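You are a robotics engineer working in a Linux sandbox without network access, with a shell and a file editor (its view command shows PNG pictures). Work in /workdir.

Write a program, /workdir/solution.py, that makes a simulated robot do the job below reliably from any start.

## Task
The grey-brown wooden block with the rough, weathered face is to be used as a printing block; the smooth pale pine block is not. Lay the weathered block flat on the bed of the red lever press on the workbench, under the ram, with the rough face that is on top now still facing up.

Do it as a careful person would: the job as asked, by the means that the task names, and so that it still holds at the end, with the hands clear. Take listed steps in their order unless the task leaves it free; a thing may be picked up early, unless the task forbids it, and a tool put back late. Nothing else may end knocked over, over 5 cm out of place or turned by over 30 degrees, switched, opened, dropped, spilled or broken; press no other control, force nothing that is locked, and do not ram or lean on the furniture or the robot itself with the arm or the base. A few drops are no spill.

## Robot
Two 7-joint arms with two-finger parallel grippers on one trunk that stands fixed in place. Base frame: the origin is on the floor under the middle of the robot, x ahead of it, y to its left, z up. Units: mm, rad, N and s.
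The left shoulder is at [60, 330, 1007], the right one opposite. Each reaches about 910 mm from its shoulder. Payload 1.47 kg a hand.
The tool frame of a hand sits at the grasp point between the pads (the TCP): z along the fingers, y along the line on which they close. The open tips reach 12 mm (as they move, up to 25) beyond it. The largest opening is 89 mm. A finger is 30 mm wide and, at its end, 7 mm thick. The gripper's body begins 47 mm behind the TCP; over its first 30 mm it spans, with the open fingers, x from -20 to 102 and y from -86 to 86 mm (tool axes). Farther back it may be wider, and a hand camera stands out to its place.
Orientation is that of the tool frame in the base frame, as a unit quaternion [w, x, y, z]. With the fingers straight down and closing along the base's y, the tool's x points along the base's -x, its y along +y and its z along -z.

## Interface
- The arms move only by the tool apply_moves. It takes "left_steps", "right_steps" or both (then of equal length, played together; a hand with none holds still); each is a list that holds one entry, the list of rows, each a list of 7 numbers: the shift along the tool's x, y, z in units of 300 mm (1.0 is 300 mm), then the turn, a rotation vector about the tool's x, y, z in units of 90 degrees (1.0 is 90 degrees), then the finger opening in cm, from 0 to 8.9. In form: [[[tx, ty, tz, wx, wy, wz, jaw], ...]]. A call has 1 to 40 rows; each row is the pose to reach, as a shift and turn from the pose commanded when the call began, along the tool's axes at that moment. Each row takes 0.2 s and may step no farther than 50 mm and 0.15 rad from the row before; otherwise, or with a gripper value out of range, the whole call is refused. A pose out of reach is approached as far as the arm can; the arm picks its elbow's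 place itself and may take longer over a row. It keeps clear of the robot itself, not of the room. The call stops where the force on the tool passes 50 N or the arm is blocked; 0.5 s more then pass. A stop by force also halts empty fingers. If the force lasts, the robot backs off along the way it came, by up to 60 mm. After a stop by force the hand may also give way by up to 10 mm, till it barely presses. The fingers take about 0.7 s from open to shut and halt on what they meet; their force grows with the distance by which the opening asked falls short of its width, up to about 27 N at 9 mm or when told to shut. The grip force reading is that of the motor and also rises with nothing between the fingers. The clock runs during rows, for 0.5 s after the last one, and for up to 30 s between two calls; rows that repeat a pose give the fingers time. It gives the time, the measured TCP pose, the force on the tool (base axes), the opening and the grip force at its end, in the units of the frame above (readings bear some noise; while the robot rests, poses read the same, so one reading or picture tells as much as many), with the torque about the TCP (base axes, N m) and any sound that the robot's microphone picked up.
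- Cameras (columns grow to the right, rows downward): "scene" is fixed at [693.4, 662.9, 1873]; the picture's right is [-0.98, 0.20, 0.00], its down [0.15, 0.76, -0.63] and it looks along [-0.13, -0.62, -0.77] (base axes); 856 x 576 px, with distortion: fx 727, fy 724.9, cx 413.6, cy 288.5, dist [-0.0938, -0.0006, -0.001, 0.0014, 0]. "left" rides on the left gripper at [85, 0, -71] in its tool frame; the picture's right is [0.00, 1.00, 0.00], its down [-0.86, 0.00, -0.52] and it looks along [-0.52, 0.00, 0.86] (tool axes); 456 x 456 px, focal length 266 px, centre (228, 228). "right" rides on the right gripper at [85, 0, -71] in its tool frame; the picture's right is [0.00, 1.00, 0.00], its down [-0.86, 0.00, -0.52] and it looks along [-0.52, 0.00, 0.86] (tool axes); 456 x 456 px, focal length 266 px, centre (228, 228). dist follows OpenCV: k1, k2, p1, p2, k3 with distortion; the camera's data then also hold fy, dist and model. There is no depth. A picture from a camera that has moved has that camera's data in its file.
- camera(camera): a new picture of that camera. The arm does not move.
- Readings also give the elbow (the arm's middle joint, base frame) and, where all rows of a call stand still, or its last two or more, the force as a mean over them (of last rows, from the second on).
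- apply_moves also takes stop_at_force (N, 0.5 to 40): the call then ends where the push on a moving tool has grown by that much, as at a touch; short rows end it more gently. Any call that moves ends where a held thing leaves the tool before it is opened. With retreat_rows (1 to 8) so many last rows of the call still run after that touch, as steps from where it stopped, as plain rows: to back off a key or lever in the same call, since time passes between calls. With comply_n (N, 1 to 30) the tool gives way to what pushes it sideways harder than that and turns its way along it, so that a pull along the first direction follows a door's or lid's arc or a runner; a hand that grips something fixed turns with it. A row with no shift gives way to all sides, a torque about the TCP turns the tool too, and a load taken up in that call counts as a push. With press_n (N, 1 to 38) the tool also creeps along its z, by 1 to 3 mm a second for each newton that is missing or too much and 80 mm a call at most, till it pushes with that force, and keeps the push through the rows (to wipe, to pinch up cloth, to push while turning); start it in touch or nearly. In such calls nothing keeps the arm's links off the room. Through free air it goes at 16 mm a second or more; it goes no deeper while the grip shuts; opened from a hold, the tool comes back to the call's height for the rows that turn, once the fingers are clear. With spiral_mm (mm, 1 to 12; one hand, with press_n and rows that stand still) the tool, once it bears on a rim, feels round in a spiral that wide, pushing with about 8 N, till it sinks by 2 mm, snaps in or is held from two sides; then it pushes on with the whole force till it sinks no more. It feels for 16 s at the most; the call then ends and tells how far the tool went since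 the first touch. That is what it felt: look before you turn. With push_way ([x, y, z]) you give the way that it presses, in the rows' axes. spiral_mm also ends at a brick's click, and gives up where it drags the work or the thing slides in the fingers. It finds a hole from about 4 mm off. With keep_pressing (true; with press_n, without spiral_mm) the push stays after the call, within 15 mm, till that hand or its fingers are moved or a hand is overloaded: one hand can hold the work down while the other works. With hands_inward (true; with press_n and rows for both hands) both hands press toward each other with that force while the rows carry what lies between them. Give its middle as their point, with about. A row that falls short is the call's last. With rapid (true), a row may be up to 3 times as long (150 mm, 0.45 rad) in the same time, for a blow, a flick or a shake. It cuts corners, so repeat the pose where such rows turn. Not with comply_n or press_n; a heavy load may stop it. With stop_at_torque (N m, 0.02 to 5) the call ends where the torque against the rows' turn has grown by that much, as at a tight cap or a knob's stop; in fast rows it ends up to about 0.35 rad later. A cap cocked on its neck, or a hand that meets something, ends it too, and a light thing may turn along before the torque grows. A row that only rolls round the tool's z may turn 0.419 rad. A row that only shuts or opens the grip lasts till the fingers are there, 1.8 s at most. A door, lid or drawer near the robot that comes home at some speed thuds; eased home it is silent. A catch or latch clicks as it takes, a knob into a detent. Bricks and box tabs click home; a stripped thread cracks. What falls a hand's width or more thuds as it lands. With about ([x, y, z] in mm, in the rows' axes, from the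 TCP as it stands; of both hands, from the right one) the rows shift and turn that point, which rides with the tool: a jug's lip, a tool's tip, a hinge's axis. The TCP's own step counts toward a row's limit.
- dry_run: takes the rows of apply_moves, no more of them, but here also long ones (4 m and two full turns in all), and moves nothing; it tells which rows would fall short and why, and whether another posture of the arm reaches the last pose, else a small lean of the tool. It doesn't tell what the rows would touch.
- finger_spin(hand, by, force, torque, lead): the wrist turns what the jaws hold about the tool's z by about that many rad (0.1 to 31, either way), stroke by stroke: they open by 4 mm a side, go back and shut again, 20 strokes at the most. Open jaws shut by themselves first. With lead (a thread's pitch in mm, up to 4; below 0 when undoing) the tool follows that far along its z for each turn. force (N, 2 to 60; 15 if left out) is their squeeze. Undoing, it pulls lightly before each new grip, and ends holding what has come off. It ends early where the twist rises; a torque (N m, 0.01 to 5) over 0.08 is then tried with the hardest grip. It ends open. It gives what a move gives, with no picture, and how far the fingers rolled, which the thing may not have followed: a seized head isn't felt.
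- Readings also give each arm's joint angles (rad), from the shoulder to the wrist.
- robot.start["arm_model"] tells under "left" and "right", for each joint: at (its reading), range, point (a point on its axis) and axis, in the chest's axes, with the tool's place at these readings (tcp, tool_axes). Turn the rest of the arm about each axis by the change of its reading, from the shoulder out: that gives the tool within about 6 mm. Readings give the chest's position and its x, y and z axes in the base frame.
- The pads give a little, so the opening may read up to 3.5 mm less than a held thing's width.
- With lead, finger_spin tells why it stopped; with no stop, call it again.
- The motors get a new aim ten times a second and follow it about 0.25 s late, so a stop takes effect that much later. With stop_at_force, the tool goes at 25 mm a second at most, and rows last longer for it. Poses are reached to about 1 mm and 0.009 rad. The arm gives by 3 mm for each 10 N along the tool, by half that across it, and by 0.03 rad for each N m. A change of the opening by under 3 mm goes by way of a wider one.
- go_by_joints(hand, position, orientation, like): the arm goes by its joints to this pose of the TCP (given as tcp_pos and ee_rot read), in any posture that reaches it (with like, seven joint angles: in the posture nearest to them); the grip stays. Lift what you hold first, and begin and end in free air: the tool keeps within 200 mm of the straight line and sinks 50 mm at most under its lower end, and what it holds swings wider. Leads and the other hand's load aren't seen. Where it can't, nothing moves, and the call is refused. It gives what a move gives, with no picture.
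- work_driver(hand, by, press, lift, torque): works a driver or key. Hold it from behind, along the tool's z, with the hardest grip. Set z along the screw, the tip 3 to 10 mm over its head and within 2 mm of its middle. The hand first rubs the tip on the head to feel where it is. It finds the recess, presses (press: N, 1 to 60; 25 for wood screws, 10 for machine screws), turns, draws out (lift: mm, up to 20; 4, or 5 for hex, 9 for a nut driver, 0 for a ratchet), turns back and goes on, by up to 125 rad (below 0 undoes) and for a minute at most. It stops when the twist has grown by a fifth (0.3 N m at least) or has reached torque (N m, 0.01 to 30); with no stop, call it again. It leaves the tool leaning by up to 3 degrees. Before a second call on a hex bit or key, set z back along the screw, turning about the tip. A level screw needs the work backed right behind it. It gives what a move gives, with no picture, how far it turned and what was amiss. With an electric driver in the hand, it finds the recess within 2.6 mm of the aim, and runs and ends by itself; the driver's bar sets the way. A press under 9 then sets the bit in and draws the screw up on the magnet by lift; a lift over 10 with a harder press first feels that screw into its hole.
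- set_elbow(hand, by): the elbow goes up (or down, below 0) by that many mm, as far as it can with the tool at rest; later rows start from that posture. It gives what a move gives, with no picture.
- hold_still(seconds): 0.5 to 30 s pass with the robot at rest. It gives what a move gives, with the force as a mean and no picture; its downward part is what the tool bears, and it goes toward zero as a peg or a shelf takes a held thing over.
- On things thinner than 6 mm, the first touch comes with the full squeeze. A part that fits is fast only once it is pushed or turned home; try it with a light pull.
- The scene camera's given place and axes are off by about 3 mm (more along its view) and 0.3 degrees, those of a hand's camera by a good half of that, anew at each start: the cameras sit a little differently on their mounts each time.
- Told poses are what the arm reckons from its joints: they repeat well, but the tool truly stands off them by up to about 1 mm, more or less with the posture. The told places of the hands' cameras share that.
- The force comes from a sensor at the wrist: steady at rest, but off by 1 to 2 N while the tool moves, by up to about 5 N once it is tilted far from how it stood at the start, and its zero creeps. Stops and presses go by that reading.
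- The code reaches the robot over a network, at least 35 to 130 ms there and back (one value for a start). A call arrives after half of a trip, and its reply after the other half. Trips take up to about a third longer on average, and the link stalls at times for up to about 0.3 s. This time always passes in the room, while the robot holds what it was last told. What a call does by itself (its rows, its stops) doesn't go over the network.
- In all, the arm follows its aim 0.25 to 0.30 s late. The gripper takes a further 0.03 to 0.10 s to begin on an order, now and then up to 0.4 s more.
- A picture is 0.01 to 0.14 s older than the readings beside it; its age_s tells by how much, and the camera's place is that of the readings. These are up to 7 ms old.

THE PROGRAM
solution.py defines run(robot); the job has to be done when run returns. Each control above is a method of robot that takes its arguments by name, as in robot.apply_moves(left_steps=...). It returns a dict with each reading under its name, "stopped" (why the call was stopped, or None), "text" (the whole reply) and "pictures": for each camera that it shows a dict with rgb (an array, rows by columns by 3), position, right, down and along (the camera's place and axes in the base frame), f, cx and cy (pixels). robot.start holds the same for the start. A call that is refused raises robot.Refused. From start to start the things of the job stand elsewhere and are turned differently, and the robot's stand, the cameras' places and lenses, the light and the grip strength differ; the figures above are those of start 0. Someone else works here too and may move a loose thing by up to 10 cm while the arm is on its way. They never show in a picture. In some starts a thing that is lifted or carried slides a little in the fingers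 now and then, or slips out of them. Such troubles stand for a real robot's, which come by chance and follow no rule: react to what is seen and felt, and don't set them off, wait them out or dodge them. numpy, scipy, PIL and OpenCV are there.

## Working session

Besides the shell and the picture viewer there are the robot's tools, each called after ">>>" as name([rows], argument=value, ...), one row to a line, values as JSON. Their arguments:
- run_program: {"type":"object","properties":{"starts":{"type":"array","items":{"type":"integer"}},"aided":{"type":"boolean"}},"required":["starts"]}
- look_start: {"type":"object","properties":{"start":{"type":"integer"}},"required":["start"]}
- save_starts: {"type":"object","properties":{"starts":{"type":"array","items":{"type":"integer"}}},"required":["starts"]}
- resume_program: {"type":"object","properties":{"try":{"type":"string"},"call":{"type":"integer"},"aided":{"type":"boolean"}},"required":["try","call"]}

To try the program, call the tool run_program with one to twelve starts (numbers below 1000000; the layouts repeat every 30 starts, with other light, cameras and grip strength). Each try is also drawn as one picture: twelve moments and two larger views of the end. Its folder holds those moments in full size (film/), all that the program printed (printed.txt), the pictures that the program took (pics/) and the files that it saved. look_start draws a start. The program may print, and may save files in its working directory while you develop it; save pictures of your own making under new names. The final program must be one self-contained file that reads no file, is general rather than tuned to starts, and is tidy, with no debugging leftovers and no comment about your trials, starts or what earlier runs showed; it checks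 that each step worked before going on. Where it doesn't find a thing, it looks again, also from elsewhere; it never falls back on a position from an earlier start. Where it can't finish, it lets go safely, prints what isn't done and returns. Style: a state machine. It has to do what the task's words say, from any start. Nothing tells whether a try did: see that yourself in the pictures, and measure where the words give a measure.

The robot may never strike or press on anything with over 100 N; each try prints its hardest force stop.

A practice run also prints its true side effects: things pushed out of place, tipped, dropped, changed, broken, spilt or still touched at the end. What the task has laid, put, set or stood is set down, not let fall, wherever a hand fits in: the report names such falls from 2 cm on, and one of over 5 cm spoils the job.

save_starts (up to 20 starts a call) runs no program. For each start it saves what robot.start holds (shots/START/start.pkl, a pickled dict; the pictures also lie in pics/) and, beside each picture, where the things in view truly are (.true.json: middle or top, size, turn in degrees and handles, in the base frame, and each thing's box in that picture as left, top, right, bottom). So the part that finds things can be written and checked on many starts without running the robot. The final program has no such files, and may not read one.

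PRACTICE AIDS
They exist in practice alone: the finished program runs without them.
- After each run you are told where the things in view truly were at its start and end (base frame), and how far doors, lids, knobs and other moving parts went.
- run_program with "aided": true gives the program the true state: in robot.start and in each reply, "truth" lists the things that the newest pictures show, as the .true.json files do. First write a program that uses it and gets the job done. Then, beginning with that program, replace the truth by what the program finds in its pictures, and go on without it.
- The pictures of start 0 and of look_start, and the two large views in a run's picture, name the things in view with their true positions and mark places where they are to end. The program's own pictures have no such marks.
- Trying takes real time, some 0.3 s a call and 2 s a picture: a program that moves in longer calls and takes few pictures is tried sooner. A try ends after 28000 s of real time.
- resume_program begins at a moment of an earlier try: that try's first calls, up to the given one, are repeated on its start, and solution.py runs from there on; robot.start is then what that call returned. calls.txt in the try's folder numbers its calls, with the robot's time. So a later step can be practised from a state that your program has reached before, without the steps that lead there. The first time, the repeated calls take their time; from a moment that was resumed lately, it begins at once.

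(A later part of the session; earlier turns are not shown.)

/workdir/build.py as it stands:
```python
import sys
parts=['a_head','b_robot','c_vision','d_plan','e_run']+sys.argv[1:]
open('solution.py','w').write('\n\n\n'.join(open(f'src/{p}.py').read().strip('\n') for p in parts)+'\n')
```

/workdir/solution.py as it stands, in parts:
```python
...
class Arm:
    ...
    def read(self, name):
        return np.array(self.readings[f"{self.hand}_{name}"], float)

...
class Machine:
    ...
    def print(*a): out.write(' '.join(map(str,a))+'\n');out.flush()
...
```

```bash
cd /workdir && python build.py && python - <<'E'
import ast,re,collections
s=open('solution.py').read();t=ast.parse(s)
words=collections.Counter(re.findall(r'\w+',s))
defs=set()
for n in ast.walk(t):
    if isinstance(n,(ast.FunctionDef,ast.ClassDef)): defs.add(n.name)
    elif isinstance(n,ast.Name) and isinstance(n.ctx,ast.Store): defs.add(n.id)
    elif isinstance(n,ast.Attribute) and isinstance(n.ctx,ast.Store): defs.add(n.attr)
    elif isinstance(n,ast.alias): defs.add(n.asname or n.name)
    elif isinstance(n,ast.arg): defs.add(n.arg)
print('once:',[d for d in defs if words[d]<2])
for f in ast.walk(t):
    if isinstance(f,ast.FunctionDef):
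        st={n.id for n in ast.walk(f) if isinstance(n,ast.Name) and isinstance(n.ctx,ast.Store)}|{a.arg for a in f.args.args}
        ld={n.id for n in ast.walk(f) if isinstance(n,ast.Name) and isinstance(n.ctx,ast.Load)}
        if st-ld-{'_'}: print(f.name,st-ld-{'_'})
print([i+1 for i,l in enumerate(s.split('\n')) if len(l)>100 or l!=l.rstrip()],len(s.split('\n')))
E
grep -nE 'truth|open\(|pickle|DEBUG|trial|start [0-9]' solution.py; sed -n '/^# The state machine/,$p' solution.py | sed -n 1,140p
```

```text
once: ['draw', 'set_down', 'plan', 'withdraw', 'let_go']
[] 1294
# The state machine
# ---------------------------------------------------------------------------------------------
SQUEEZE = WIDTH - 16  # an opening that gives the full grip force
MOST_JOBS = 20

# From where the hands look over the bench, in the order tried: the distance before the press,
# the height, the lean in degrees, and for each hand its y from the press and its yaw in degrees.
VIEWPOINTS = [(210, 1190, 14, (50, -5), (-250, 0)),
              (190, 1130, 14, (130, -30), (-170, 25)),
              (180, 1220, 20, (-60, -15), (-400, -5)),
              (260, 1220, 10, (230, 5), (-100, 0))]


class State(Enum):
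    FIND_PRESS = auto()
    FIND_VICE = auto()
    SURVEY = auto()
    PLAN = auto()
    APPROACH = auto()
    DRAW = auto()
    GRIP = auto()
    CARRY = auto()
    SET_DOWN = auto()
    LET_GO = auto()
    WITHDRAW = auto()
    DONE = auto()
    FAILED = auto()


class Machine:
    """Each state is the method of its name, which returns the next state.

    Every job, finished or broken off, ends with WITHDRAW and a new SURVEY. Only SURVEY, with
    the hands clear, decides that the work is done.
    """

    def __init__(self, robot):
        self.robot = robot
        self.readings = dict(robot.start)
        self.arms = [Arm(robot, hand, self.readings) for hand in SIDE]
        self.world = World()
        self.bench_tones = {}
        self.job = None
        self.jobs_begun = 0
        self.unconfirmed = None  # a surveyed place of the block that the close look did not find
        self.trouble = None

    def run(self):
        state = State.FIND_PRESS
        while state not in (State.DONE, State.FAILED):
            try:
                state = getattr(self, state.name.lower())()
            except self.robot.Refused as refusal:
                state = self.give_up(f"the robot refused a move ({refusal})")
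        if state is State.DONE:
            print("Done: the weathered block lies flat on the bed, under the ram.")
        else:
            print(f"Not done: the weathered block is not seen under the ram; {self.trouble}.")

    def give_up(self, trouble):
        """End the work, after one attempt to put down what is held and to take the hand away."""
        first, self.trouble = self.trouble is None, self.trouble or trouble
        if first and self.job:
            return State.SET_DOWN if self.holding() else State.WITHDRAW
        return State.FAILED

    def holding(self):
        arm = self.job.arm
        return abs(arm.read("finger_gap") - WIDTH) < 5 and arm.read("grasp_force") > 5

    def look(self, camera):
        picture = self.robot.camera(camera=camera)["pictures"][camera]
        return View(picture, self.arms, self.bench_tones.get(camera))

    def viewpoint(self, back, aside, z, yaw, lean):
        x, y = self.world.press[:2]
        return np.array([min(x - back, 570), y + aside, z, yaw * DEG, lean * DEG])

    def look_from(self, poses):
        for arm, pose in zip(self.arms, poses):
            arm.move([np.array(pose)], FAST)
        return [self.look(arm.hand) for arm in self.arms]

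    def go_home(self):
        for arm in self.arms:
            if not arm.move([arm.home], FAST):
                return False
            arm.raise_elbow()
        return True

    # -- states --
    def find_press(self):
        views = [View(picture, self.arms) for picture in self.robot.start["pictures"].values()]
        self.world.press = find_press(views)
        for veer in (-15, 30):
            if self.world.press is None:
                poses = [(*arm.home[:3], SIDE[arm.hand] * veer * DEG, 25 * DEG)
                         for arm in self.arms]
                self.world.press = find_press([*self.look_from(poses), self.look("scene")])
        if self.world.press is None:
            return self.give_up("the red press was not found")
        return State.FIND_VICE

    def find_vice(self):
        arm = self.arms[1]
        for aside, yaw in ((-430, -20), (-540, 0)):
            if self.world.vice is None:
                arm.move([self.viewpoint(330, aside, 1210, yaw, 10)], FAST)
                self.world.vice = find_vice([self.look(arm.hand)])
        return State.SURVEY

    def survey(self):
        self.world.block = None
        for back, z, lean, *hands in VIEWPOINTS:
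            if not self.world.all_seen():
                views = self.look_from([self.viewpoint(back, aside, z, yaw, lean)
                                        for aside, yaw in hands])
                self.world = survey(views, self.world)
                self.bench_tones = {hand: view.bench_tone for hand, view in zip(SIDE, views)}
        at_home = self.go_home() or self.go_home()
        if self.world.block is None:
            return self.give_up("it was not found on the bench")
        if self.world.block_is_under_ram():
            return State.DONE
        return State.PLAN if at_home else self.give_up("an arm is held up in the air")

    def plan(self):
        if self.jobs_begun == MOST_JOBS:
            return self.give_up("too many attempts failed")
        self.jobs_begun += 1
        self.job = choose_job(self.world, self.arms)
        if self.job is None:
            return self.give_up("no safe way to move it was found")
        print(f"{self.job.kind.name.capitalize()} the block with the {self.job.arm.hand} hand.")
        return State.APPROACH

    def approach(self):
        """Go to just over the block, look whether it is still there, and correct the aim."""
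        job, arm, known = self.job, self.job.arm, self.world.block
        arm.jaw = job.jaw
```

>>> run_program(starts=[303,309,311,312,315,316,317,319])

```text
start 303: the program ran to its end; ended at 103 s after 49 calls; force stops 0; side effects: none; picture: runs/014_start303/film.png
truly, at the start (base frame, mm): weathered block middle [760.0, -167.0, 874.0], turned -141.0 degrees; arbor press bed top [820.0, 200.0, 890.0], turned -90.0 degrees; vice handle middle [541.0, -350.0, 859.0], turned to 0.0 degrees (shut 0.0, open 1980.0); vice jaw middle [633.0, -350.0, 937.0], slid to 0.0 (shut 0.0, open 33.0)
truly, at the end (base frame, mm): weathered block middle [819.0, 202.0, 904.0], turned 180.0 degrees; arbor press bed top [820.0, 200.0, 890.0], turned -90.0 degrees; vice handle middle [541.0, -350.0, 859.0], turned to 0.0 degrees (shut 0.0, open 1980.0); vice jaw middle [633.0, -350.0, 937.0], slid to 0.0 (shut 0.0, open 33.0)
truly, parts that move: vice handle turns from 0 (shut) to 1980 (open) degrees: 0 at the start, 0 to 0 on the way, 0 at the end; vice jaw slides from 0 (shut) to 33 (open) mm: 0 at the start, 0 to 0 on the way, 0 at the end; arbor press lever turns from 0 (shut) to 80 (open) degrees: -0 at the start, -0 to -0 on the way, -0 at the end; arbor press ram slides from 0 (shut) to 65 (open) mm: -0 at the start, -0 to -0 on the way, -0 at the end; brush drawer slides from 0 (shut) to 336 (open) mm: 0 at the start, 0 to 0 on the way, 0 at the end; bearing drawer slides from 0 (shut) to 336 (open) mm: 0 at the start, 0 to 0 on the way, 0 at the end; tape drawer slides from 0 (shut) to 336 (open) mm: 0 at the start, 0 to 0 on the way, 0 at the end; plumbing drawer slides from 0 (shut) to 336 (open) mm: 0 at the start, 0 to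 0 on the way, 0 at the end
Shift the block with the right hand.
Lay the block with the left hand.
Done: the weathered block lies flat on the bed, under the ram.

start 309: the program ran to its end; ended at 98 s after 49 calls; force stops 0; side effects: none; picture: runs/014_start309/film.png
truly, at the start (base frame, mm): weathered block middle [674.0, -63.0, 874.0], turned -112.0 degrees; arbor press bed top [820.0, 100.0, 890.0], turned -90.0 degrees; vice handle middle [541.0, -450.0, 859.0], turned to 0.0 degrees (shut 0.0, open 1980.0); steel block middle [720.0, -283.0, 890.0], turned 98.0 degrees; vice jaw middle [633.0, -450.0, 937.0], slid to 0.0 (shut 0.0, open 33.0)
truly, at the end (base frame, mm): weathered block middle [815.0, 103.0, 904.0], turned -179.0 degrees; arbor press bed top [820.0, 100.0, 890.0], turned -90.0 degrees; vice handle middle [541.0, -450.0, 859.0], turned to 0.0 degrees (shut 0.0, open 1980.0); vice jaw middle [633.0, -450.0, 937.0], slid to 0.0 (shut 0.0, open 33.0)
truly, parts that move: vice handle turns from 0 (shut) to 1980 (open) degrees: 0 at the start, 0 to 0 on the way, 0 at the end; vice jaw slides from 0 (shut) to 33 (open) mm: 0 at the start, 0 to 0 on the way, 0 at the end; arbor press lever turns from 0 (shut) to 80 (open) degrees: -0 at the start, -0 to -0 on the way, -0 at the end; arbor press ram slides from 0 (shut) to 65 (open) mm: -0 at the start, -0 to -0 on the way, -0 at the end; bearing drawer slides from 0 (shut) to 336 (open) mm: 0 at the start, 0 to 0 on the way, 0 at the end; plumbing drawer slides from 0 (shut) to 336 (open) mm: 0 at the start, 0 to 0 on the way, 0 at the end
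Shift the block with the right hand.
Lay the block with the left hand.
Done: the weathered block lies flat on the bed, under the ram.

start 311: the program ran to its end; ended at 123 s after 61 calls; force stops 0; side effects: none; picture: runs/014_start311/film.png
truly, at the start (base frame, mm): weathered block middle [661.0, -79.0, 874.0], turned 66.0 degrees; arbor press bed top [820.0, 100.0, 890.0], turned -90.0 degrees
truly, at the end (base frame, mm): weathered block middle [817.0, 100.0, 904.0], turned 0.0 degrees; arbor press bed top [820.0, 100.0, 890.0], turned -90.0 degrees; vice handle middle [541.0, -450.0, 859.0], turned to 0.0 degrees (shut 0.0, open 1980.0); vice jaw middle [633.0, -450.0, 937.0], slid to 0.0 (shut 0.0, open 33.0)
truly, parts that move: vice jaw slides from 0 (shut) to 33 (open) mm: 0 at the start, 0 to 0 on the way, 0 at the end; vice handle turns from 0 (shut) to 1980 (open) degrees: 0 at the start, 0 to 0 on the way, 0 at the end; arbor press lever turns from 0 (shut) to 80 (open) degrees: -0 at the start, -0 to -0 on the way, -0 at the end; arbor press ram slides from 0 (shut) to 65 (open) mm: -0 at the start, -0 to -0 on the way, -0 at the end; bearing drawer slides from 0 (shut) to 336 (open) mm: 0 at the start, 0 to 0 on the way, 0 at the end; plumbing drawer slides from 0 (shut) to 336 (open) mm: 0 at the start, 0 to 0 on the way, 0 at the end
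Shift the block with the right hand.
The block is not seen where it was.
Shift the block with the right hand.
Lay the block with the left hand.
Done: the weathered block lies flat on the bed, under the ram.

start 312: the program ran to its end; ended at 54 s after 29 calls; force stops 0; side effects: none; picture: runs/014_start312/film.png
truly, at the start (base frame, mm): weathered block middle [601.0, -27.0, 874.0], turned 12.0 degrees; arbor press bed top [720.0, 100.0, 890.0], turned -90.0 degrees; pine offcut middle [595.0, 280.0, 874.0], turned 180.0 degrees; steel block middle [565.0, -220.0, 890.0], turned 98.0 degrees; arbor press ram middle [720.0, 100.0, 1073.0], slid to -0.0 (shut 0.0, open 65.0); arbor press lever middle [719.0, 58.0, 1230.0], turned to -0.0 degrees (shut 0.0, open 80.0); vice jaw middle [533.0, -450.0, 937.0], slid to 0.0 (shut 0.0, open 33.0); vice handle middle [441.0, -450.0, 859.0], turned to 0.0 degrees (shut 0.0, open 1980.0)
truly, at the end (base frame, mm): weathered block middle [714.0, 98.0, 904.0], turned 0.0 degrees; arbor press bed top [720.0, 100.0, 890.0], turned -90.0 degrees; vice jaw middle [533.0, -450.0, 937.0], slid to 0.0 (shut 0.0, open 33.0); vice handle middle [441.0, -450.0, 859.0], turned to 0.0 degrees (shut 0.0, open 1980.0); steel block middle [565.0, -220.0, 890.0], turned 98.0 degrees; pine offcut middle [595.0, 280.0, 874.0], turned 180.0 degrees; arbor press ram middle [720.0, 100.0, 1073.0], slid to -0.0 (shut 0.0, open 65.0)
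truly, parts that move: arbor press ram slides from 0 (shut) to 65 (open) mm: -0 at the start, -0 to -0 on the way, -0 at the end; arbor press lever turns from 0 (shut) to 80 (open) degrees: -0 at the start, -0 to -0 on the way, -0 at the end; vice jaw slides from 0 (shut) to 33 (open) mm: 0 at the start, 0 to 0 on the way, 0 at the end; vice handle turns from 0 (shut) to 1980 (open) degrees: 0 at the start, 0 to 0 on the way, 0 at the end; bearing drawer slides from 0 (shut) to 336 (open) mm: 0 at the start, 0 to 0 on the way, 0 at the end; plumbing drawer slides from 0 (shut) to 336 (open) mm: 0 at the start, 0 to 0 on the way, 0 at the end
Lay the block with the right hand.
Done: the weathered block lies flat on the bed, under the ram.

start 315: the program ran to its end; ended at 122 s after 62 calls; force stops 0; side effects: none; picture: runs/014_start315/film.png
truly, at the start (base frame, mm): weathered block middle [623.0, -184.0, 874.0], turned -140.0 degrees; arbor press bed top [770.0, 100.0, 890.0], turned -90.0 degrees; vice jaw middle [583.0, -450.0, 937.0], slid to 0.0 (shut 0.0, open 33.0); vice handle middle [491.0, -450.0, 859.0], turned to 0.0 degrees (shut 0.0, open 1980.0); steel block middle [752.0, -220.0, 890.0], turned 98.0 degrees; arbor press ram middle [770.0, 100.0, 1073.0], slid to -0.0 (shut 0.0, open 65.0); arbor press lever middle [769.0, 58.0, 1230.0], turned to -0.0 degrees (shut 0.0, open 80.0)
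truly, at the end (base frame, mm): weathered block middle [770.0, 102.0, 904.0], turned -180.0 degrees; arbor press bed top [770.0, 100.0, 890.0], turned -90.0 degrees; vice jaw middle [583.0, -450.0, 937.0], slid to 0.0 (shut 0.0, open 33.0); vice handle middle [491.0, -450.0, 859.0], turned to 0.0 degrees (shut 0.0, open 1980.0)
truly, parts that move: vice jaw slides from 0 (shut) to 33 (open) mm: 0 at the start, 0 to 0 on the way, 0 at the end; vice handle turns from 0 (shut) to 1980 (open) degrees: 0 at the start, 0 to 0 on the way, 0 at the end; arbor press ram slides from 0 (shut) to 65 (open) mm: -0 at the start, -0 to -0 on the way, -0 at the end; arbor press lever turns from 0 (shut) to 80 (open) degrees: -0 at the start, -0 to -0 on the way, -0 at the end; bearing drawer slides from 0 (shut) to 336 (open) mm: 0 at the start, 0 to 0 on the way, 0 at the end; brush drawer slides from 0 (shut) to 336 (open) mm: 0 at the start, 0 to 0 on the way, 0 at the end; plumbing drawer slides from 0 (shut) to 336 (open) mm: 0 at the start, 0 to 0 on the way, 0 at the end
Shift the block with the right hand.
Lay the block with the right hand.
The block is not seen where it was.
Lay the block with the left hand.
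Done: the weathered block lies flat on the bed, under the ram.

start 316: the program ran to its end; ended at 94 s after 49 calls; force stops 0; side effects: none; picture: runs/014_start316/film.png
truly, at the start (base frame, mm): weathered block middle [639.0, -17.0, 874.0], turned -74.0 degrees; arbor press bed top [720.0, 150.0, 890.0], turned -90.0 degrees; arbor press ram middle [720.0, 150.0, 1073.0], slid to -0.0 (shut 0.0, open 65.0); steel block middle [620.0, -205.0, 890.0], turned 98.0 degrees; pine offcut middle [650.0, 295.0, 874.0], turned 180.0 degrees; vice jaw middle [533.0, -400.0, 937.0], slid to 0.0 (shut 0.0, open 33.0); arbor press lever middle [719.0, 108.0, 1230.0], turned to -0.0 degrees (shut 0.0, open 80.0); vice handle middle [441.0, -400.0, 859.0], turned to 0.0 degrees (shut 0.0, open 1980.0)
truly, at the end (base frame, mm): weathered block middle [715.0, 147.0, 904.0], turned 0.0 degrees; arbor press bed top [720.0, 150.0, 890.0], turned -90.0 degrees; vice jaw middle [533.0, -400.0, 937.0], slid to 0.0 (shut 0.0, open 33.0); vice handle middle [441.0, -400.0, 859.0], turned to 0.0 degrees (shut 0.0, open 1980.0); steel block middle [620.0, -205.0, 890.0], turned 98.0 degrees; arbor press ram middle [720.0, 150.0, 1073.0], slid to -0.0 (shut 0.0, open 65.0); pine offcut middle [650.0, 295.0, 874.0], turned 180.0 degrees; arbor press lever middle [719.0, 108.0, 1230.0], turned to -0.0 degrees (shut 0.0, open 80.0)
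truly, parts that move: arbor press ram slides from 0 (shut) to 65 (open) mm: -0 at the start, -0 to -0 on the way, -0 at the end; vice jaw slides from 0 (shut) to 33 (open) mm: 0 at the start, 0 to 0 on the way, 0 at the end; arbor press lever turns from 0 (shut) to 80 (open) degrees: -0 at the start, -0 to -0 on the way, -0 at the end; vice handle turns from 0 (shut) to 1980 (open) degrees: 0 at the start, 0 to 0 on the way, 0 at the end; bearing drawer slides from 0 (shut) to 336 (open) mm: 0 at the start, 0 to 0 on the way, 0 at the end; plumbing drawer slides from 0 (shut) to 336 (open) mm: 0 at the start, 0 to 0 on the way, 0 at the end
Shift the block with the right hand.
Lay the block with the left hand.
Done: the weathered block lies flat on the bed, under the ram.

start 317: the program ran to its end; ended at 67 s after 30 calls; force stops 0; side effects: none; picture: runs/014_start317/film.png
truly, at the start (base frame, mm): weathered block middle [613.0, -88.0, 874.0], turned -41.0 degrees; arbor press bed top [720.0, 150.0, 890.0], turned -90.0 degrees; arbor press ram middle [720.0, 150.0, 1073.0], slid to -0.0 (shut 0.0, open 65.0); vice jaw middle [533.0, -400.0, 937.0], slid to 0.0 (shut 0.0, open 33.0); brass bush middle [600.0, -900.0, 892.0], slid to 0.0 (shut 0.0, open 16.0); idler pulley middle [600.0, -900.0, 872.0], turned 90.0 degrees; arbor press lever middle [719.0, 108.0, 1230.0], turned to -0.0 degrees (shut 0.0, open 80.0)
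truly, at the end (base frame, mm): weathered block middle [714.0, 149.0, 904.0], turned 0.0 degrees; arbor press bed top [720.0, 150.0, 890.0], turned -90.0 degrees; vice jaw middle [533.0, -400.0, 937.0], slid to 0.0 (shut 0.0, open 33.0); vice handle middle [441.0, -400.0, 859.0], turned to 0.0 degrees (shut 0.0, open 1980.0); arbor press ram middle [720.0, 150.0, 1073.0], slid to -0.0 (shut 0.0, open 65.0); arbor press lever middle [719.0, 108.0, 1230.0], turned to -0.0 degrees (shut 0.0, open 80.0)
truly, parts that move: arbor press ram slides from 0 (shut) to 65 (open) mm: -0 at the start, -0 to -0 on the way, -0 at the end; vice jaw slides from 0 (shut) to 33 (open) mm: 0 at the start, 0 to 0 on the way, 0 at the end; brass bush slides from 0 (shut) to 16 (open) mm: 0 at the start, 0 to 0 on the way, 0 at the end; arbor press lever turns from 0 (shut) to 80 (open) degrees: -0 at the start, -0 to -0 on the way, -0 at the end; vice handle turns from 0 (shut) to 1980 (open) degrees: 0 at the start, 0 to 0 on the way, 0 at the end; bearing drawer slides from 0 (shut) to 336 (open) mm: 0 at the start, 0 to 0 on the way, 0 at the end; plumbing drawer slides from 0 (shut) to 336 (open) mm: 0 at the start, 0 to 0 on the way, 0 at the end
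Lay the block with the right hand.
Done: the weathered block lies flat on the bed, under the ram.

start 319: the program ran to its end; ended at 163 s after 78 calls; force stops 0; side effects: none; picture: runs/014_start319/film.png
truly, at the start (base frame, mm): weathered block middle [742.0, -273.0, 874.0], turned 38.0 degrees; arbor press bed top [770.0, 50.0, 890.0], turned -90.0 degrees; arbor press ram middle [770.0, 50.0, 1073.0], slid to -0.0 (shut 0.0, open 65.0); steel block middle [622.0, -270.0, 890.0], turned 98.0 degrees; arbor press lever middle [769.0, 8.0, 1230.0], turned to -0.0 degrees (shut 0.0, open 80.0); pine offcut middle [652.0, 230.0, 874.0], turned -180.0 degrees; vice handle middle [491.0, -500.0, 859.0], turned to 0.0 degrees (shut 0.0, open 1980.0); vice jaw middle [583.0, -500.0, 937.0], slid to 0.0 (shut 0.0, open 33.0)
truly, at the end (base frame, mm): weathered block middle [769.0, 52.0, 904.0], turned -180.0 degrees; arbor press bed top [770.0, 50.0, 890.0], turned -90.0 degrees; vice jaw middle [583.0, -500.0, 937.0], slid to 0.0 (shut 0.0, open 33.0); steel block middle [622.0, -270.0, 890.0], turned 98.0 degrees; vice handle middle [491.0, -500.0, 859.0], turned to 0.0 degrees (shut 0.0, open 1980.0); pine offcut middle [652.0, 230.0, 874.0], turned -180.0 degrees
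truly, parts that move: arbor press ram slides from 0 (shut) to 65 (open) mm: -0 at the start, -0 to -0 on the way, -0 at the end; arbor press lever turns from 0 (shut) to 80 (open) degrees: -0 at the start, -0 to -0 on the way, -0 at the end; vice handle turns from 0 (shut) to 1980 (open) degrees: 0 at the start, 0 to 0 on the way, 0 at the end; vice jaw slides from 0 (shut) to 33 (open) mm: 0 at the start, 0 to 0 on the way, 0 at the end; bearing drawer slides from 0 (shut) to 336 (open) mm: 0 at the start, 0 to 0 on the way, 0 at the end; brush drawer slides from 0 (shut) to 336 (open) mm: 0 at the start, 0 to 0 on the way, 0 at the end; plumbing drawer slides from 0 (shut) to 336 (open) mm: 0 at the start, 0 to 0 on the way, 0 at the end
Shift the block with the right hand.
The block has left the fingers.
Shift the block with the right hand.
The block has left the fingers.
Shift the block with the right hand.
The block has left the fingers.
Lay the block with the right hand.
Done: the weathered block lies flat on the bed, under the ram.
```

View /workdir/runs/014_start319/film.png

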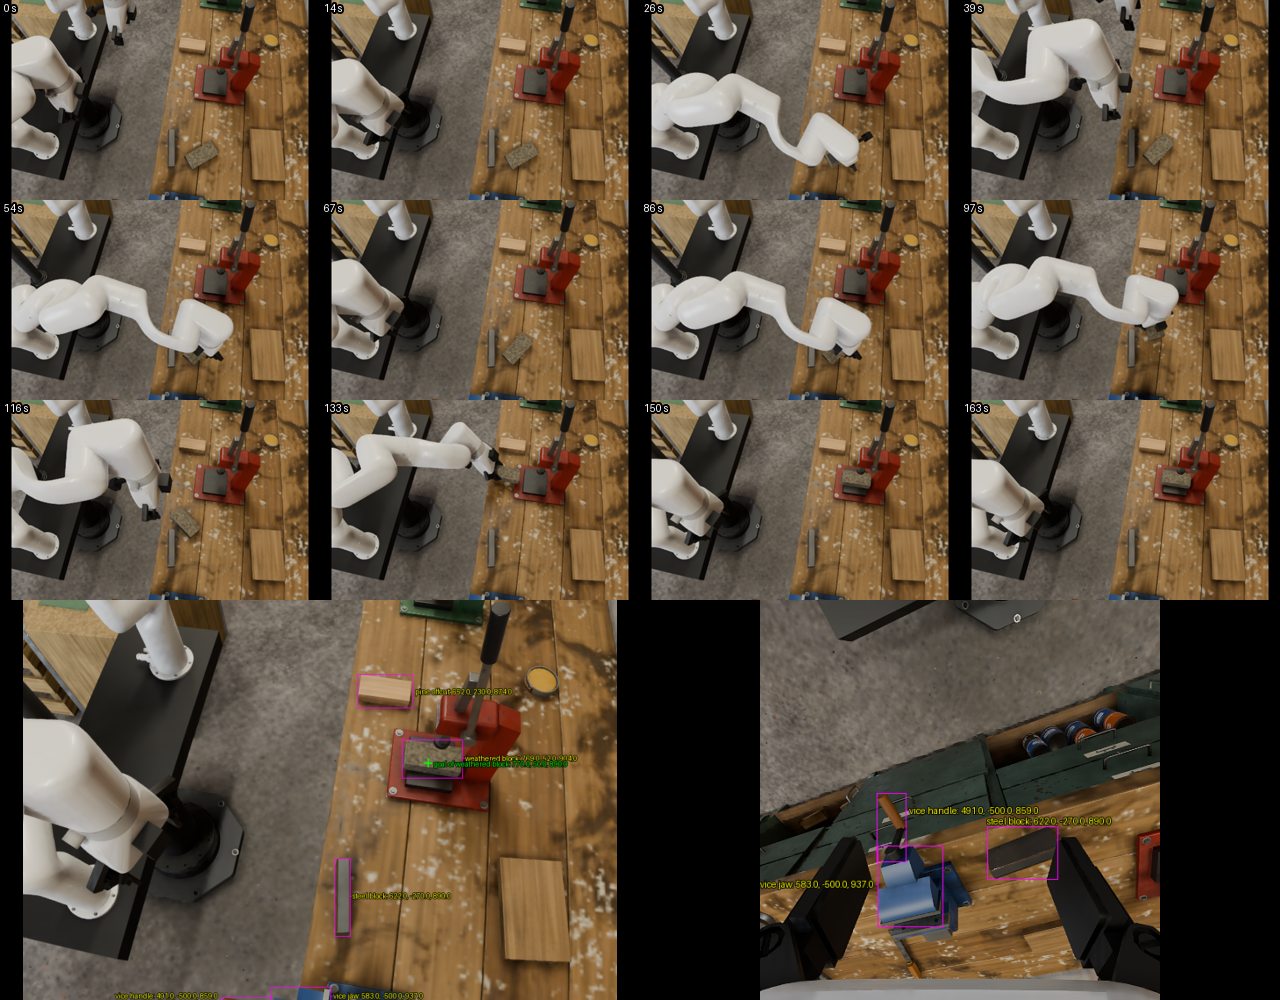

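```bash
cd /workdir && cat runs/014_start319/calls.txt | tr '\n' ';' | sed 's/ s apply_moves//g'; cat runs/008_start49/detail.txt
```

```text
1 2.0;2 2.1 s camera;3 4.0;4 6.6;5 6.7 s camera;6 6.8 s camera;7 11.3;8 14.1;9 14.3 s dry_run;10 18.7;11 20.1;12 20.1 s camera;13 23.5;14 24.8;15 26.1;16 28.8;17 30.9;18 34.4;19 36.7;20 39.2;21 39.3 s camera;22 39.4 s camera;23 44.1;24 46.7;25 46.9 s dry_run;26 51.5;27 53.7;28 53.8 s camera;29 57.1;30 58.7;31 60.1;32 60.9;33 63.1;34 66.9;35 69.3;36 71.9;37 71.9 s camera;38 72.0 s camera;39 76.9;40 79.5;41 79.7 s dry_run;42 83.8;43 86.0;44 86.1 s camera;45 89.5;46 91.1;47 92.6;48 97.4;49 100.5;50 102.5;51 105.9;52 108.2;53 110.8;54 110.9 s camera;55 111.0 s camera;56 115.9;57 118.5;58 118.6 s dry_run;59 122.0;60 124.2;61 124.3 s camera;62 127.7;63 128.8;64 130.1;65 133.3;66 134.9;67 137.1;68 140.5;69 143.0;70 144.4;71 146.7;72 150.1;73 152.5;74 155.3;75 155.4 s camera;76 155.4 s camera;77 160.0;78 162.6;  12 survey block 743 -272 860 38 0 0 | true 742 -273 874 38 t0 770 51 860 0 0 0 st True pi True
  12 jaw 78.0 along 0 at 743 -272 887 -142 -12 to 649 -89 880 -25 -0 -0 4
  18 approach 743 -274 860 38 0 0 | true 742 -273 874 38 t0
  38 set_down 649 -88 887 -25 -12 gap 58.1 F [ 0.  -0.2  0.6] stopped in row 9 (right hand): the force on the tool changed | true 650 -89 874 155 t0
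  55 survey block 651 -88 860 155 0 0 | true 650 -89 874 155 t0
  55 jaw 78.0 along -34 at 620 -74 889 -25 35 to 769 51 897 0 0 0 6
  61 approach 653 -88 860 155 0 0 | true 650 -89 874 155 t0
  79 set_down 735 51 920 0 35 gap 58.1 F [-0.1 -0.1  0.6] stopped in row 10 (right hand): the force on the tool change | true 766 50 904 -180 t0
  99 survey block 767 52 890 0 0 0 | true 766 50 904 -180 t0
```

>>> run_program(starts=[20,21,22,23,24,25,26,27,28,29])

```text
start 20: the program ran to its end; ended at 105 s after 50 calls; force stops 0; side effects: none; picture: runs/015_start20/film.png
truly, at the start (base frame, mm): weathered block middle [780.0, -143.0, 874.0], turned -140.0 degrees; arbor press bed top [770.0, 100.0, 890.0], turned -90.0 degrees; arbor press ram middle [770.0, 100.0, 1073.0], slid to -0.0 (shut 0.0, open 65.0); steel block middle [670.0, -173.0, 890.0], turned 98.0 degrees; vice jaw middle [583.0, -450.0, 937.0], slid to 0.0 (shut 0.0, open 33.0); arbor press lever middle [769.0, 58.0, 1230.0], turned to -0.0 degrees (shut 0.0, open 80.0); pine offcut middle [700.0, 327.0, 874.0], turned 180.0 degrees; vice handle middle [491.0, -450.0, 859.0], turned to 0.0 degrees (shut 0.0, open 1980.0)
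truly, at the end (base frame, mm): weathered block middle [764.0, 101.0, 904.0], turned -180.0 degrees; arbor press bed top [770.0, 100.0, 890.0], turned -90.0 degrees; vice jaw middle [583.0, -450.0, 937.0], slid to 0.0 (shut 0.0, open 33.0); vice handle middle [491.0, -450.0, 859.0], turned to 0.0 degrees (shut 0.0, open 1980.0)
truly, parts that move: arbor press ram slides from 0 (shut) to 65 (open) mm: -0 at the start, -0 to -0 on the way, -0 at the end; vice jaw slides from 0 (shut) to 33 (open) mm: 0 at the start, 0 to 0 on the way, 0 at the end; arbor press lever turns from 0 (shut) to 80 (open) degrees: -0 at the start, -0 to -0 on the way, -0 at the end; vice handle turns from 0 (shut) to 1980 (open) degrees: 0 at the start, 0 to 0 on the way, 0 at the end; bearing drawer slides from 0 (shut) to 336 (open) mm: 0 at the start, 0 to 0 on the way, 0 at the end; plumbing drawer slides from 0 (shut) to 336 (open) mm: 0 at the start, 0 to 0 on the way, 0 at the end
Shift the block with the right hand.
Lay the block with the right hand.
Done: the weathered block lies flat on the bed, under the ram.

start 21: the program ran to its end; ended at 59 s after 30 calls; force stops 0; side effects: none; picture: runs/015_start21/film.png
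truly, at the start (base frame, mm): weathered block middle [594.0, -231.0, 874.0], turned -19.0 degrees; arbor press bed top [720.0, 100.0, 890.0], turned -90.0 degrees; vice jaw middle [533.0, -450.0, 937.0], slid to 0.0 (shut 0.0, open 33.0); vice handle middle [441.0, -450.0, 859.0], turned to 0.0 degrees (shut 0.0, open 1980.0); arbor press ram middle [720.0, 100.0, 1073.0], slid to -0.0 (shut 0.0, open 65.0); arbor press lever middle [719.0, 58.0, 1230.0], turned to -0.0 degrees (shut 0.0, open 80.0); steel block middle [715.0, -220.0, 890.0], turned 98.0 degrees
truly, at the end (base frame, mm): weathered block middle [713.0, 102.0, 904.0], turned 0.0 degrees; arbor press bed top [720.0, 100.0, 890.0], turned -90.0 degrees; vice jaw middle [533.0, -450.0, 937.0], slid to 0.0 (shut 0.0, open 33.0); vice handle middle [441.0, -450.0, 859.0], turned to 0.0 degrees (shut 0.0, open 1980.0); arbor press ram middle [720.0, 100.0, 1073.0], slid to -0.0 (shut 0.0, open 65.0)
truly, parts that move: vice jaw slides from 0 (shut) to 33 (open) mm: 0 at the start, 0 to 0 on the way, 0 at the end; vice handle turns from 0 (shut) to 1980 (open) degrees: 0 at the start, 0 to 0 on the way, 0 at the end; arbor press ram slides from 0 (shut) to 65 (open) mm: -0 at the start, -0 to -0 on the way, -0 at the end; arbor press lever turns from 0 (shut) to 80 (open) degrees: -0 at the start, -0 to -0 on the way, -0 at the end; bearing drawer slides from 0 (shut) to 336 (open) mm: 0 at the start, 0 to 0 on the way, 0 at the end; brush drawer slides from 0 (shut) to 336 (open) mm: 0 at the start, 0 to 0 on the way, 0 at the end; plumbing drawer slides from 0 (shut) to 336 (open) mm: 0 at the start, 0 to 0 on the way, 0 at the end
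Lay the block with the right hand.
Done: the weathered block lies flat on the bed, under the ram.

start 22: the program ran to its end; ended at 104 s after 44 calls; force stops 0; side effects: none; picture: runs/015_start22/film.png
truly, at the start (base frame, mm): weathered block middle [799.0, -314.0, 874.0], turned 162.0 degrees; arbor press bed top [770.0, 100.0, 890.0], turned -90.0 degrees; arbor press ram middle [770.0, 100.0, 1073.0], slid to -0.0 (shut 0.0, open 65.0); vice handle middle [491.0, -450.0, 859.0], turned to 0.0 degrees (shut 0.0, open 1980.0); vice jaw middle [583.0, -450.0, 937.0], slid to 0.0 (shut 0.0, open 33.0); pine offcut middle [700.0, 220.0, 874.0], turned 180.0 degrees; arbor press lever middle [769.0, 58.0, 1230.0], turned to -0.0 degrees (shut 0.0, open 80.0)
truly, at the end (base frame, mm): weathered block middle [765.0, 100.0, 904.0], turned -180.0 degrees; arbor press bed top [770.0, 100.0, 890.0], turned -90.0 degrees; vice jaw middle [583.0, -450.0, 937.0], slid to 0.0 (shut 0.0, open 33.0); vice handle middle [491.0, -450.0, 859.0], turned to 0.0 degrees (shut 0.0, open 1980.0); steel block middle [670.0, -280.0, 890.0], turned 98.0 degrees
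truly, parts that move: arbor press ram slides from 0 (shut) to 65 (open) mm: -0 at the start, -0 to -0 on the way, -0 at the end; vice handle turns from 0 (shut) to 1980 (open) degrees: 0 at the start, 0 to 0 on the way, 0 at the end; vice jaw slides from 0 (shut) to 33 (open) mm: 0 at the start, 0 to 0 on the way, 0 at the end; arbor press lever turns from 0 (shut) to 80 (open) degrees: -0 at the start, -0 to -0 on the way, -0 at the end; brush drawer slides from 0 (shut) to 336 (open) mm: 0 at the start, 0 to 0 on the way, 0 at the end; tape drawer slides from 0 (shut) to 336 (open) mm: 0 at the start, 0 to 0 on the way, 0 at the end; bearing drawer slides from 0 (shut) to 336 (open) mm: 0 at the start, 0 to 0 on the way, 0 at the end; plumbing drawer slides from 0 (shut) to 336 (open) mm: 0 at the start, 0 to 0 on the way, 0 at the end
Shift the block with the right hand.
The block is not seen where it was.
Lay the block with the right hand.
Done: the weathered block lies flat on the bed, under the ram.

start 23: the program ran to its end; ended at 166 s after 82 calls; force stops 0; side effects: none; picture: runs/015_start23/film.png
truly, at the start (base frame, mm): weathered block middle [687.0, -239.0, 874.0], turned 69.0 degrees; arbor press bed top [720.0, 50.0, 890.0], turned -90.0 degrees; vice jaw middle [533.0, -500.0, 937.0], slid to 0.0 (shut 0.0, open 33.0); vice handle middle [441.0, -500.0, 859.0], turned to 0.0 degrees (shut 0.0, open 1980.0); arbor press ram middle [720.0, 50.0, 1073.0], slid to -0.0 (shut 0.0, open 65.0); arbor press lever middle [719.0, 8.0, 1230.0], turned to -0.0 degrees (shut 0.0, open 80.0); pine offcut middle [619.0, 230.0, 874.0], turned 180.0 degrees
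truly, at the end (base frame, mm): weathered block middle [717.0, 53.0, 904.0], turned -180.0 degrees; arbor press bed top [720.0, 50.0, 890.0], turned -90.0 degrees; vice jaw middle [533.0, -500.0, 937.0], slid to 0.0 (shut 0.0, open 33.0); steel block middle [589.0, -270.0, 890.0], turned 98.0 degrees; vice handle middle [441.0, -500.0, 859.0], turned to 0.0 degrees (shut 0.0, open 1980.0); pine offcut middle [619.0, 230.0, 874.0], turned 180.0 degrees; eyelet press lever middle [705.0, 508.0, 1118.0], turned to -0.0 degrees (shut 0.0, open 70.0)
truly, parts that move: vice jaw slides from 0 (shut) to 33 (open) mm: 0 at the start, 0 to 0 on the way, 0 at the end; vice handle turns from 0 (shut) to 1980 (open) degrees: 0 at the start, 0 to 0 on the way, 0 at the end; arbor press ram slides from 0 (shut) to 65 (open) mm: -0 at the start, -0 to -0 on the way, -0 at the end; arbor press lever turns from 0 (shut) to 80 (open) degrees: -0 at the start, -0 to -0 on the way, -0 at the end; eyelet press lever turns from 0 (shut) to 70 (open) degrees: -0 at the start, -0 to -0 on the way, -0 at the end; bearing drawer slides from 0 (shut) to 336 (open) mm: 0 at the start, 0 to 0 on the way, 0 at the end; brush drawer slides from 0 (shut) to 336 (open) mm: 0 at the start, 0 to 0 on the way, 0 at the end; plumbing drawer slides from 0 (shut) to 336 (open) mm: 0 at the start, 0 to 0 on the way, 0 at the end
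Shift the block with the right hand.
The block has left the fingers.
Shift the block with the right hand.
The block has left the fingers.
Shift the block with the right hand.
Lay the block with the right hand.
Done: the weathered block lies flat on the bed, under the ram.

start 24: the program ran to its end; ended at 128 s after 61 calls; force stops 0; side effects: none; picture: runs/015_start24/film.png
truly, at the start (base frame, mm): weathered block middle [869.0, -55.0, 874.0], turned 27.0 degrees; arbor press bed top [820.0, 100.0, 890.0], turned -90.0 degrees; pine offcut middle [708.0, 280.0, 874.0], turned -180.0 degrees; steel block middle [678.0, -220.0, 890.0], turned 98.0 degrees; arbor press ram middle [820.0, 100.0, 1073.0], slid to -0.0 (shut 0.0, open 65.0); arbor press lever middle [819.0, 58.0, 1230.0], turned to -0.0 degrees (shut 0.0, open 80.0); vice handle middle [541.0, -450.0, 859.0], turned to 0.0 degrees (shut 0.0, open 1980.0)
truly, at the end (base frame, mm): weathered block middle [819.0, 99.0, 904.0], turned 0.0 degrees; arbor press bed top [820.0, 100.0, 890.0], turned -90.0 degrees; vice handle middle [541.0, -450.0, 859.0], turned to 0.0 degrees (shut 0.0, open 1980.0); vice jaw middle [633.0, -450.0, 937.0], slid to 0.0 (shut 0.0, open 33.0); steel block middle [678.0, -220.0, 890.0], turned 98.0 degrees
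truly, parts that move: arbor press ram slides from 0 (shut) to 65 (open) mm: -0 at the start, -0 to -0 on the way, -0 at the end; arbor press lever turns from 0 (shut) to 80 (open) degrees: -0 at the start, -0 to -0 on the way, -0 at the end; vice handle turns from 0 (shut) to 1980 (open) degrees: 0 at the start, 0 to 0 on the way, 0 at the end; vice jaw slides from 0 (shut) to 33 (open) mm: 0 at the start, 0 to 0 on the way, 0 at the end; bearing drawer slides from 0 (shut) to 336 (open) mm: 0 at the start, 0 to 0 on the way, 0 at the end; plumbing drawer slides from 0 (shut) to 336 (open) mm: 0 at the start, 0 to 0 on the way, 0 at the end
Shift the block with the right hand.
The block is not seen where it was.
Shift the block with the right hand.
Lay the block with the left hand.
Done: the weathered block lies flat on the bed, under the ram.

start 25: the program ran to its end; ended at 117 s after 61 calls; force stops 0; side effects: none; picture: runs/015_start25/film.png
truly, at the start (base frame, mm): weathered block middle [578.0, -28.0, 874.0], turned 66.0 degrees; arbor press bed top [720.0, 0.0, 890.0], turned -90.0 degrees; arbor press ram middle [720.0, 0.0, 1073.0], slid to -0.0 (shut 0.0, open 65.0); arbor press lever middle [719.0, -42.0, 1230.0], turned to -0.0 degrees (shut 0.0, open 80.0)
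truly, at the end (base frame, mm): weathered block middle [718.0, -4.0, 904.0], turned 0.0 degrees; arbor press bed top [720.0, 0.0, 890.0], turned -90.0 degrees; vice jaw middle [533.0, -550.0, 937.0], slid to 0.0 (shut 0.0, open 33.0); eyelet press lever middle [705.0, 458.0, 1118.0], turned to -0.0 degrees (shut 0.0, open 70.0); vice handle middle [441.0, -550.0, 859.0], turned to 0.0 degrees (shut 0.0, open 1980.0); eyelet press ram middle [700.0, 500.0, 1003.0], slid to -0.0 (shut 0.0, open 36.0)
truly, parts that move: arbor press ram slides from 0 (shut) to 65 (open) mm: -0 at the start, -0 to -0 on the way, -0 at the end; arbor press lever turns from 0 (shut) to 80 (open) degrees: -0 at the start, -0 to -0 on the way, -0 at the end; vice jaw slides from 0 (shut) to 33 (open) mm: 0 at the start, 0 to 0 on the way, 0 at the end; vice handle turns from 0 (shut) to 1980 (open) degrees: 0 at the start, 0 to 0 on the way, 0 at the end; eyelet press lever turns from 0 (shut) to 70 (open) degrees: -0 at the start, -0 to -0 on the way, -0 at the end; eyelet press ram slides from 0 (shut) to 36 (open) mm: -0 at the start, -0 to -0 on the way, -0 at the end; bearing drawer slides from 0 (shut) to 336 (open) mm: 0 at the start, 0 to 0 on the way, 0 at the end; plumbing drawer slides from 0 (shut) to 336 (open) mm: 0 at the start, 0 to 0 on the way, 0 at the end
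Shift the block with the left hand.
The block is not seen where it was.
Shift the block with the left hand.
Lay the block with the left hand.
Done: the weathered block lies flat on the bed, under the ram.

start 26: the program ran to its end; ended at 57 s after 30 calls; force stops 0; side effects: none; picture: runs/015_start26/film.png
truly, at the start (base frame, mm): weathered block middle [737.0, -48.0, 874.0], turned 8.0 degrees; arbor press bed top [720.0, 100.0, 890.0], turned -90.0 degrees; arbor press ram middle [720.0, 100.0, 1073.0], slid to -0.0 (shut 0.0, open 65.0); arbor press lever middle [719.0, 58.0, 1230.0], turned to -0.0 degrees (shut 0.0, open 80.0); vice jaw middle [533.0, -450.0, 937.0], slid to 0.0 (shut 0.0, open 33.0); eyelet press lever middle [705.0, 558.0, 1118.0], turned to -0.0 degrees (shut 0.0, open 70.0); vice handle middle [441.0, -450.0, 859.0], turned to 0.0 degrees (shut 0.0, open 1980.0)
truly, at the end (base frame, mm): weathered block middle [716.0, 100.0, 904.0], turned 0.0 degrees; arbor press bed top [720.0, 100.0, 890.0], turned -90.0 degrees; vice jaw middle [533.0, -450.0, 937.0], slid to 0.0 (shut 0.0, open 33.0); vice handle middle [441.0, -450.0, 859.0], turned to 0.0 degrees (shut 0.0, open 1980.0); arbor press ram middle [720.0, 100.0, 1073.0], slid to -0.0 (shut 0.0, open 65.0)
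truly, parts that move: arbor press ram slides from 0 (shut) to 65 (open) mm: -0 at the start, -0 to -0 on the way, -0 at the end; arbor press lever turns from 0 (shut) to 80 (open) degrees: -0 at the start, -0 to -0 on the way, -0 at the end; vice jaw slides from 0 (shut) to 33 (open) mm: 0 at the start, 0 to 0 on the way, 0 at the end; eyelet press lever turns from 0 (shut) to 70 (open) degrees: -0 at the start, -0 to -0 on the way, -0 at the end; vice handle turns from 0 (shut) to 1980 (open) degrees: 0 at the start, 0 to 0 on the way, 0 at the end; bearing drawer slides from 0 (shut) to 336 (open) mm: 0 at the start, 0 to 0 on the way, 0 at the end; plumbing drawer slides from 0 (shut) to 336 (open) mm: 0 at the start, 0 to 0 on the way, 0 at the end
Lay the block with the right hand.
Done: the weathered block lies flat on the bed, under the ram.

start 27: the program ran to its end; ended at 96 s after 49 calls; force stops 0; side effects: none; picture: runs/015_start27/film.png
truly, at the start (base frame, mm): weathered block middle [594.0, -12.0, 874.0], turned -101.0 degrees; arbor press bed top [720.0, 100.0, 890.0], turned -90.0 degrees; arbor press lever middle [719.0, 58.0, 1230.0], turned to -0.0 degrees (shut 0.0, open 80.0); arbor press ram middle [720.0, 100.0, 1073.0], slid to -0.0 (shut 0.0, open 65.0); steel block middle [661.0, -220.0, 890.0], turned 98.0 degrees; vice jaw middle [533.0, -450.0, 937.0], slid to 0.0 (shut 0.0, open 33.0)
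truly, at the end (base frame, mm): weathered block middle [716.0, 98.0, 904.0], turned 180.0 degrees; arbor press bed top [720.0, 100.0, 890.0], turned -90.0 degrees; vice jaw middle [533.0, -450.0, 937.0], slid to 0.0 (shut 0.0, open 33.0); vice handle middle [441.0, -450.0, 859.0], turned to 0.0 degrees (shut 0.0, open 1980.0); steel block middle [661.0, -220.0, 890.0], turned 98.0 degrees; arbor press ram middle [720.0, 100.0, 1073.0], slid to -0.0 (shut 0.0, open 65.0)
truly, parts that move: arbor press lever turns from 0 (shut) to 80 (open) degrees: -0 at the start, -0 to -0 on the way, -0 at the end; arbor press ram slides from 0 (shut) to 65 (open) mm: -0 at the start, -0 to -0 on the way, -0 at the end; vice jaw slides from 0 (shut) to 33 (open) mm: 0 at the start, 0 to 0 on the way, 0 at the end; vice handle turns from 0 (shut) to 1980 (open) degrees: 0 at the start, 0 to 0 on the way, 0 at the end; bearing drawer slides from 0 (shut) to 336 (open) mm: 0 at the start, 0 to 0 on the way, 0 at the end; plumbing drawer slides from 0 (shut) to 336 (open) mm: 0 at the start, 0 to 0 on the way, 0 at the end
Shift the block with the left hand.
Lay the block with the right hand.
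Done: the weathered block lies flat on the bed, under the ram.

start 28: the program ran to its end; ended at 158 s after 77 calls; force stops 0; side effects: none; picture: runs/015_start28/film.png
truly, at the start (base frame, mm): weathered block middle [706.0, -147.0, 874.0], turned -134.0 degrees; arbor press bed top [770.0, 50.0, 890.0], turned -90.0 degrees; arbor press ram middle [770.0, 50.0, 1073.0], slid to -0.0 (shut 0.0, open 65.0); arbor press lever middle [769.0, 8.0, 1230.0], turned to -0.0 degrees (shut 0.0, open 80.0); vice jaw middle [583.0, -500.0, 937.0], slid to 0.0 (shut 0.0, open 33.0); vice handle middle [491.0, -500.0, 859.0], turned to 0.0 degrees (shut 0.0, open 1980.0)
truly, at the end (base frame, mm): weathered block middle [766.0, 50.0, 904.0], turned 180.0 degrees; arbor press bed top [770.0, 50.0, 890.0], turned -90.0 degrees; vice jaw middle [583.0, -500.0, 937.0], slid to 0.0 (shut 0.0, open 33.0); vice handle middle [491.0, -500.0, 859.0], turned to 0.0 degrees (shut 0.0, open 1980.0)
truly, parts that move: arbor press ram slides from 0 (shut) to 65 (open) mm: -0 at the start, -0 to -0 on the way, -0 at the end; arbor press lever turns from 0 (shut) to 80 (open) degrees: -0 at the start, -0 to -0 on the way, -0 at the end; vice jaw slides from 0 (shut) to 33 (open) mm: 0 at the start, 0 to 0 on the way, 0 at the end; vice handle turns from 0 (shut) to 1980 (open) degrees: 0 at the start, 0 to 0 on the way, 0 at the end; bearing drawer slides from 0 (shut) to 336 (open) mm: 0 at the start, 0 to 0 on the way, 0 at the end; plumbing drawer slides from 0 (shut) to 336 (open) mm: 0 at the start, 0 to 0 on the way, 0 at the end
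Shift the block with the right hand.
The block is not seen where it was.
Shift the block with the right hand.
The block has left the fingers.
Shift the block with the right hand.
Lay the block with the right hand.
Done: the weathered block lies flat on the bed, under the ram.

start 29: the program ran to its end; ended at 93 s after 49 calls; force stops 0; side effects: none; picture: runs/015_start29/film.png
truly, at the start (base frame, mm): weathered block middle [713.0, -95.0, 874.0], turned -30.0 degrees; arbor press bed top [770.0, 50.0, 890.0], turned -90.0 degrees; pine offcut middle [657.0, 230.0, 874.0], turned -180.0 degrees; steel block middle [627.0, -270.0, 890.0], turned 98.0 degrees; arbor press ram middle [770.0, 50.0, 1073.0], slid to -0.0 (shut 0.0, open 65.0); arbor press lever middle [769.0, 8.0, 1230.0], turned to -0.0 degrees (shut 0.0, open 80.0)
truly, at the end (base frame, mm): weathered block middle [766.0, 50.0, 904.0], turned 0.0 degrees; arbor press bed top [770.0, 50.0, 890.0], turned -90.0 degrees; vice jaw middle [583.0, -500.0, 937.0], slid to 0.0 (shut 0.0, open 33.0); vice handle middle [491.0, -500.0, 859.0], turned to 0.0 degrees (shut 0.0, open 1980.0); steel block middle [627.0, -270.0, 890.0], turned 98.0 degrees; pine offcut middle [657.0, 230.0, 874.0], turned -180.0 degrees
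truly, parts that move: arbor press ram slides from 0 (shut) to 65 (open) mm: -0 at the start, -0 to -0 on the way, -0 at the end; arbor press lever turns from 0 (shut) to 80 (open) degrees: -0 at the start, -0 to -0 on the way, -0 at the end; vice jaw slides from 0 (shut) to 33 (open) mm: 0 at the start, 0 to 0 on the way, 0 at the end; vice handle turns from 0 (shut) to 1980 (open) degrees: 0 at the start, 0 to 0 on the way, 0 at the end; bearing drawer slides from 0 (shut) to 336 (open) mm: 0 at the start, 0 to 0 on the way, 0 at the end; plumbing drawer slides from 0 (shut) to 336 (open) mm: 0 at the start, 0 to 0 on the way, 0 at the end
Shift the block with the right hand.
Lay the block with the right hand.
Done: the weathered block lies flat on the bed, under the ram.
```

```bash
cd /workdir && ls runs/015_start23/pics | head -30; cat runs/015_start23/pics/$(ls runs/015_start23/pics | grep json | sed -n 5p) | head -c 600; python - <<'E'
import cv2,numpy as np
ims=[]
for s in range(20,30):
    im=cv2.imread(f'runs/015_start{s}/film.png')[600:,20:620];im=cv2.resize(im,(480,320),interpolation=cv2.INTER_AREA)
    cv2.putText(im,str(s),(5,25),0,.9,(0,255,255),2);ims.append(im)
ims+=[0*ims[0]]*2
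cv2.imwrite('pics/ends.png',np.vstack([np.hstack(ims[i:i+3]) for i in range(0,12,3)]))
E
```

```text
000_left.json
000_left.png
000_right.json
000_right.png
000_scene.json
000_scene.png
005_right.json
005_right.png
008_left.json
008_left.png
009_right.json
009_right.png
017_right.json
017_right.png
029_left.json
029_left.png
030_right.json
030_right.png
038_right.json
038_right.png
050_left.json
050_left.png
051_right.json
051_right.png
059_right.json
059_right.png
076_left.json
076_left.png
077_right.json
077_right.png
{"position": [420.3, 111.7, 1236.7], "right": [0.0856, 0.9963, -0.0006], "down": [0.7006, -0.0597, 0.711], "along": [0.7084, -0.0613, -0.7032], "f": 266.4, "cx": 228.0, "cy": 228.0, "age_s": 0.027}
```

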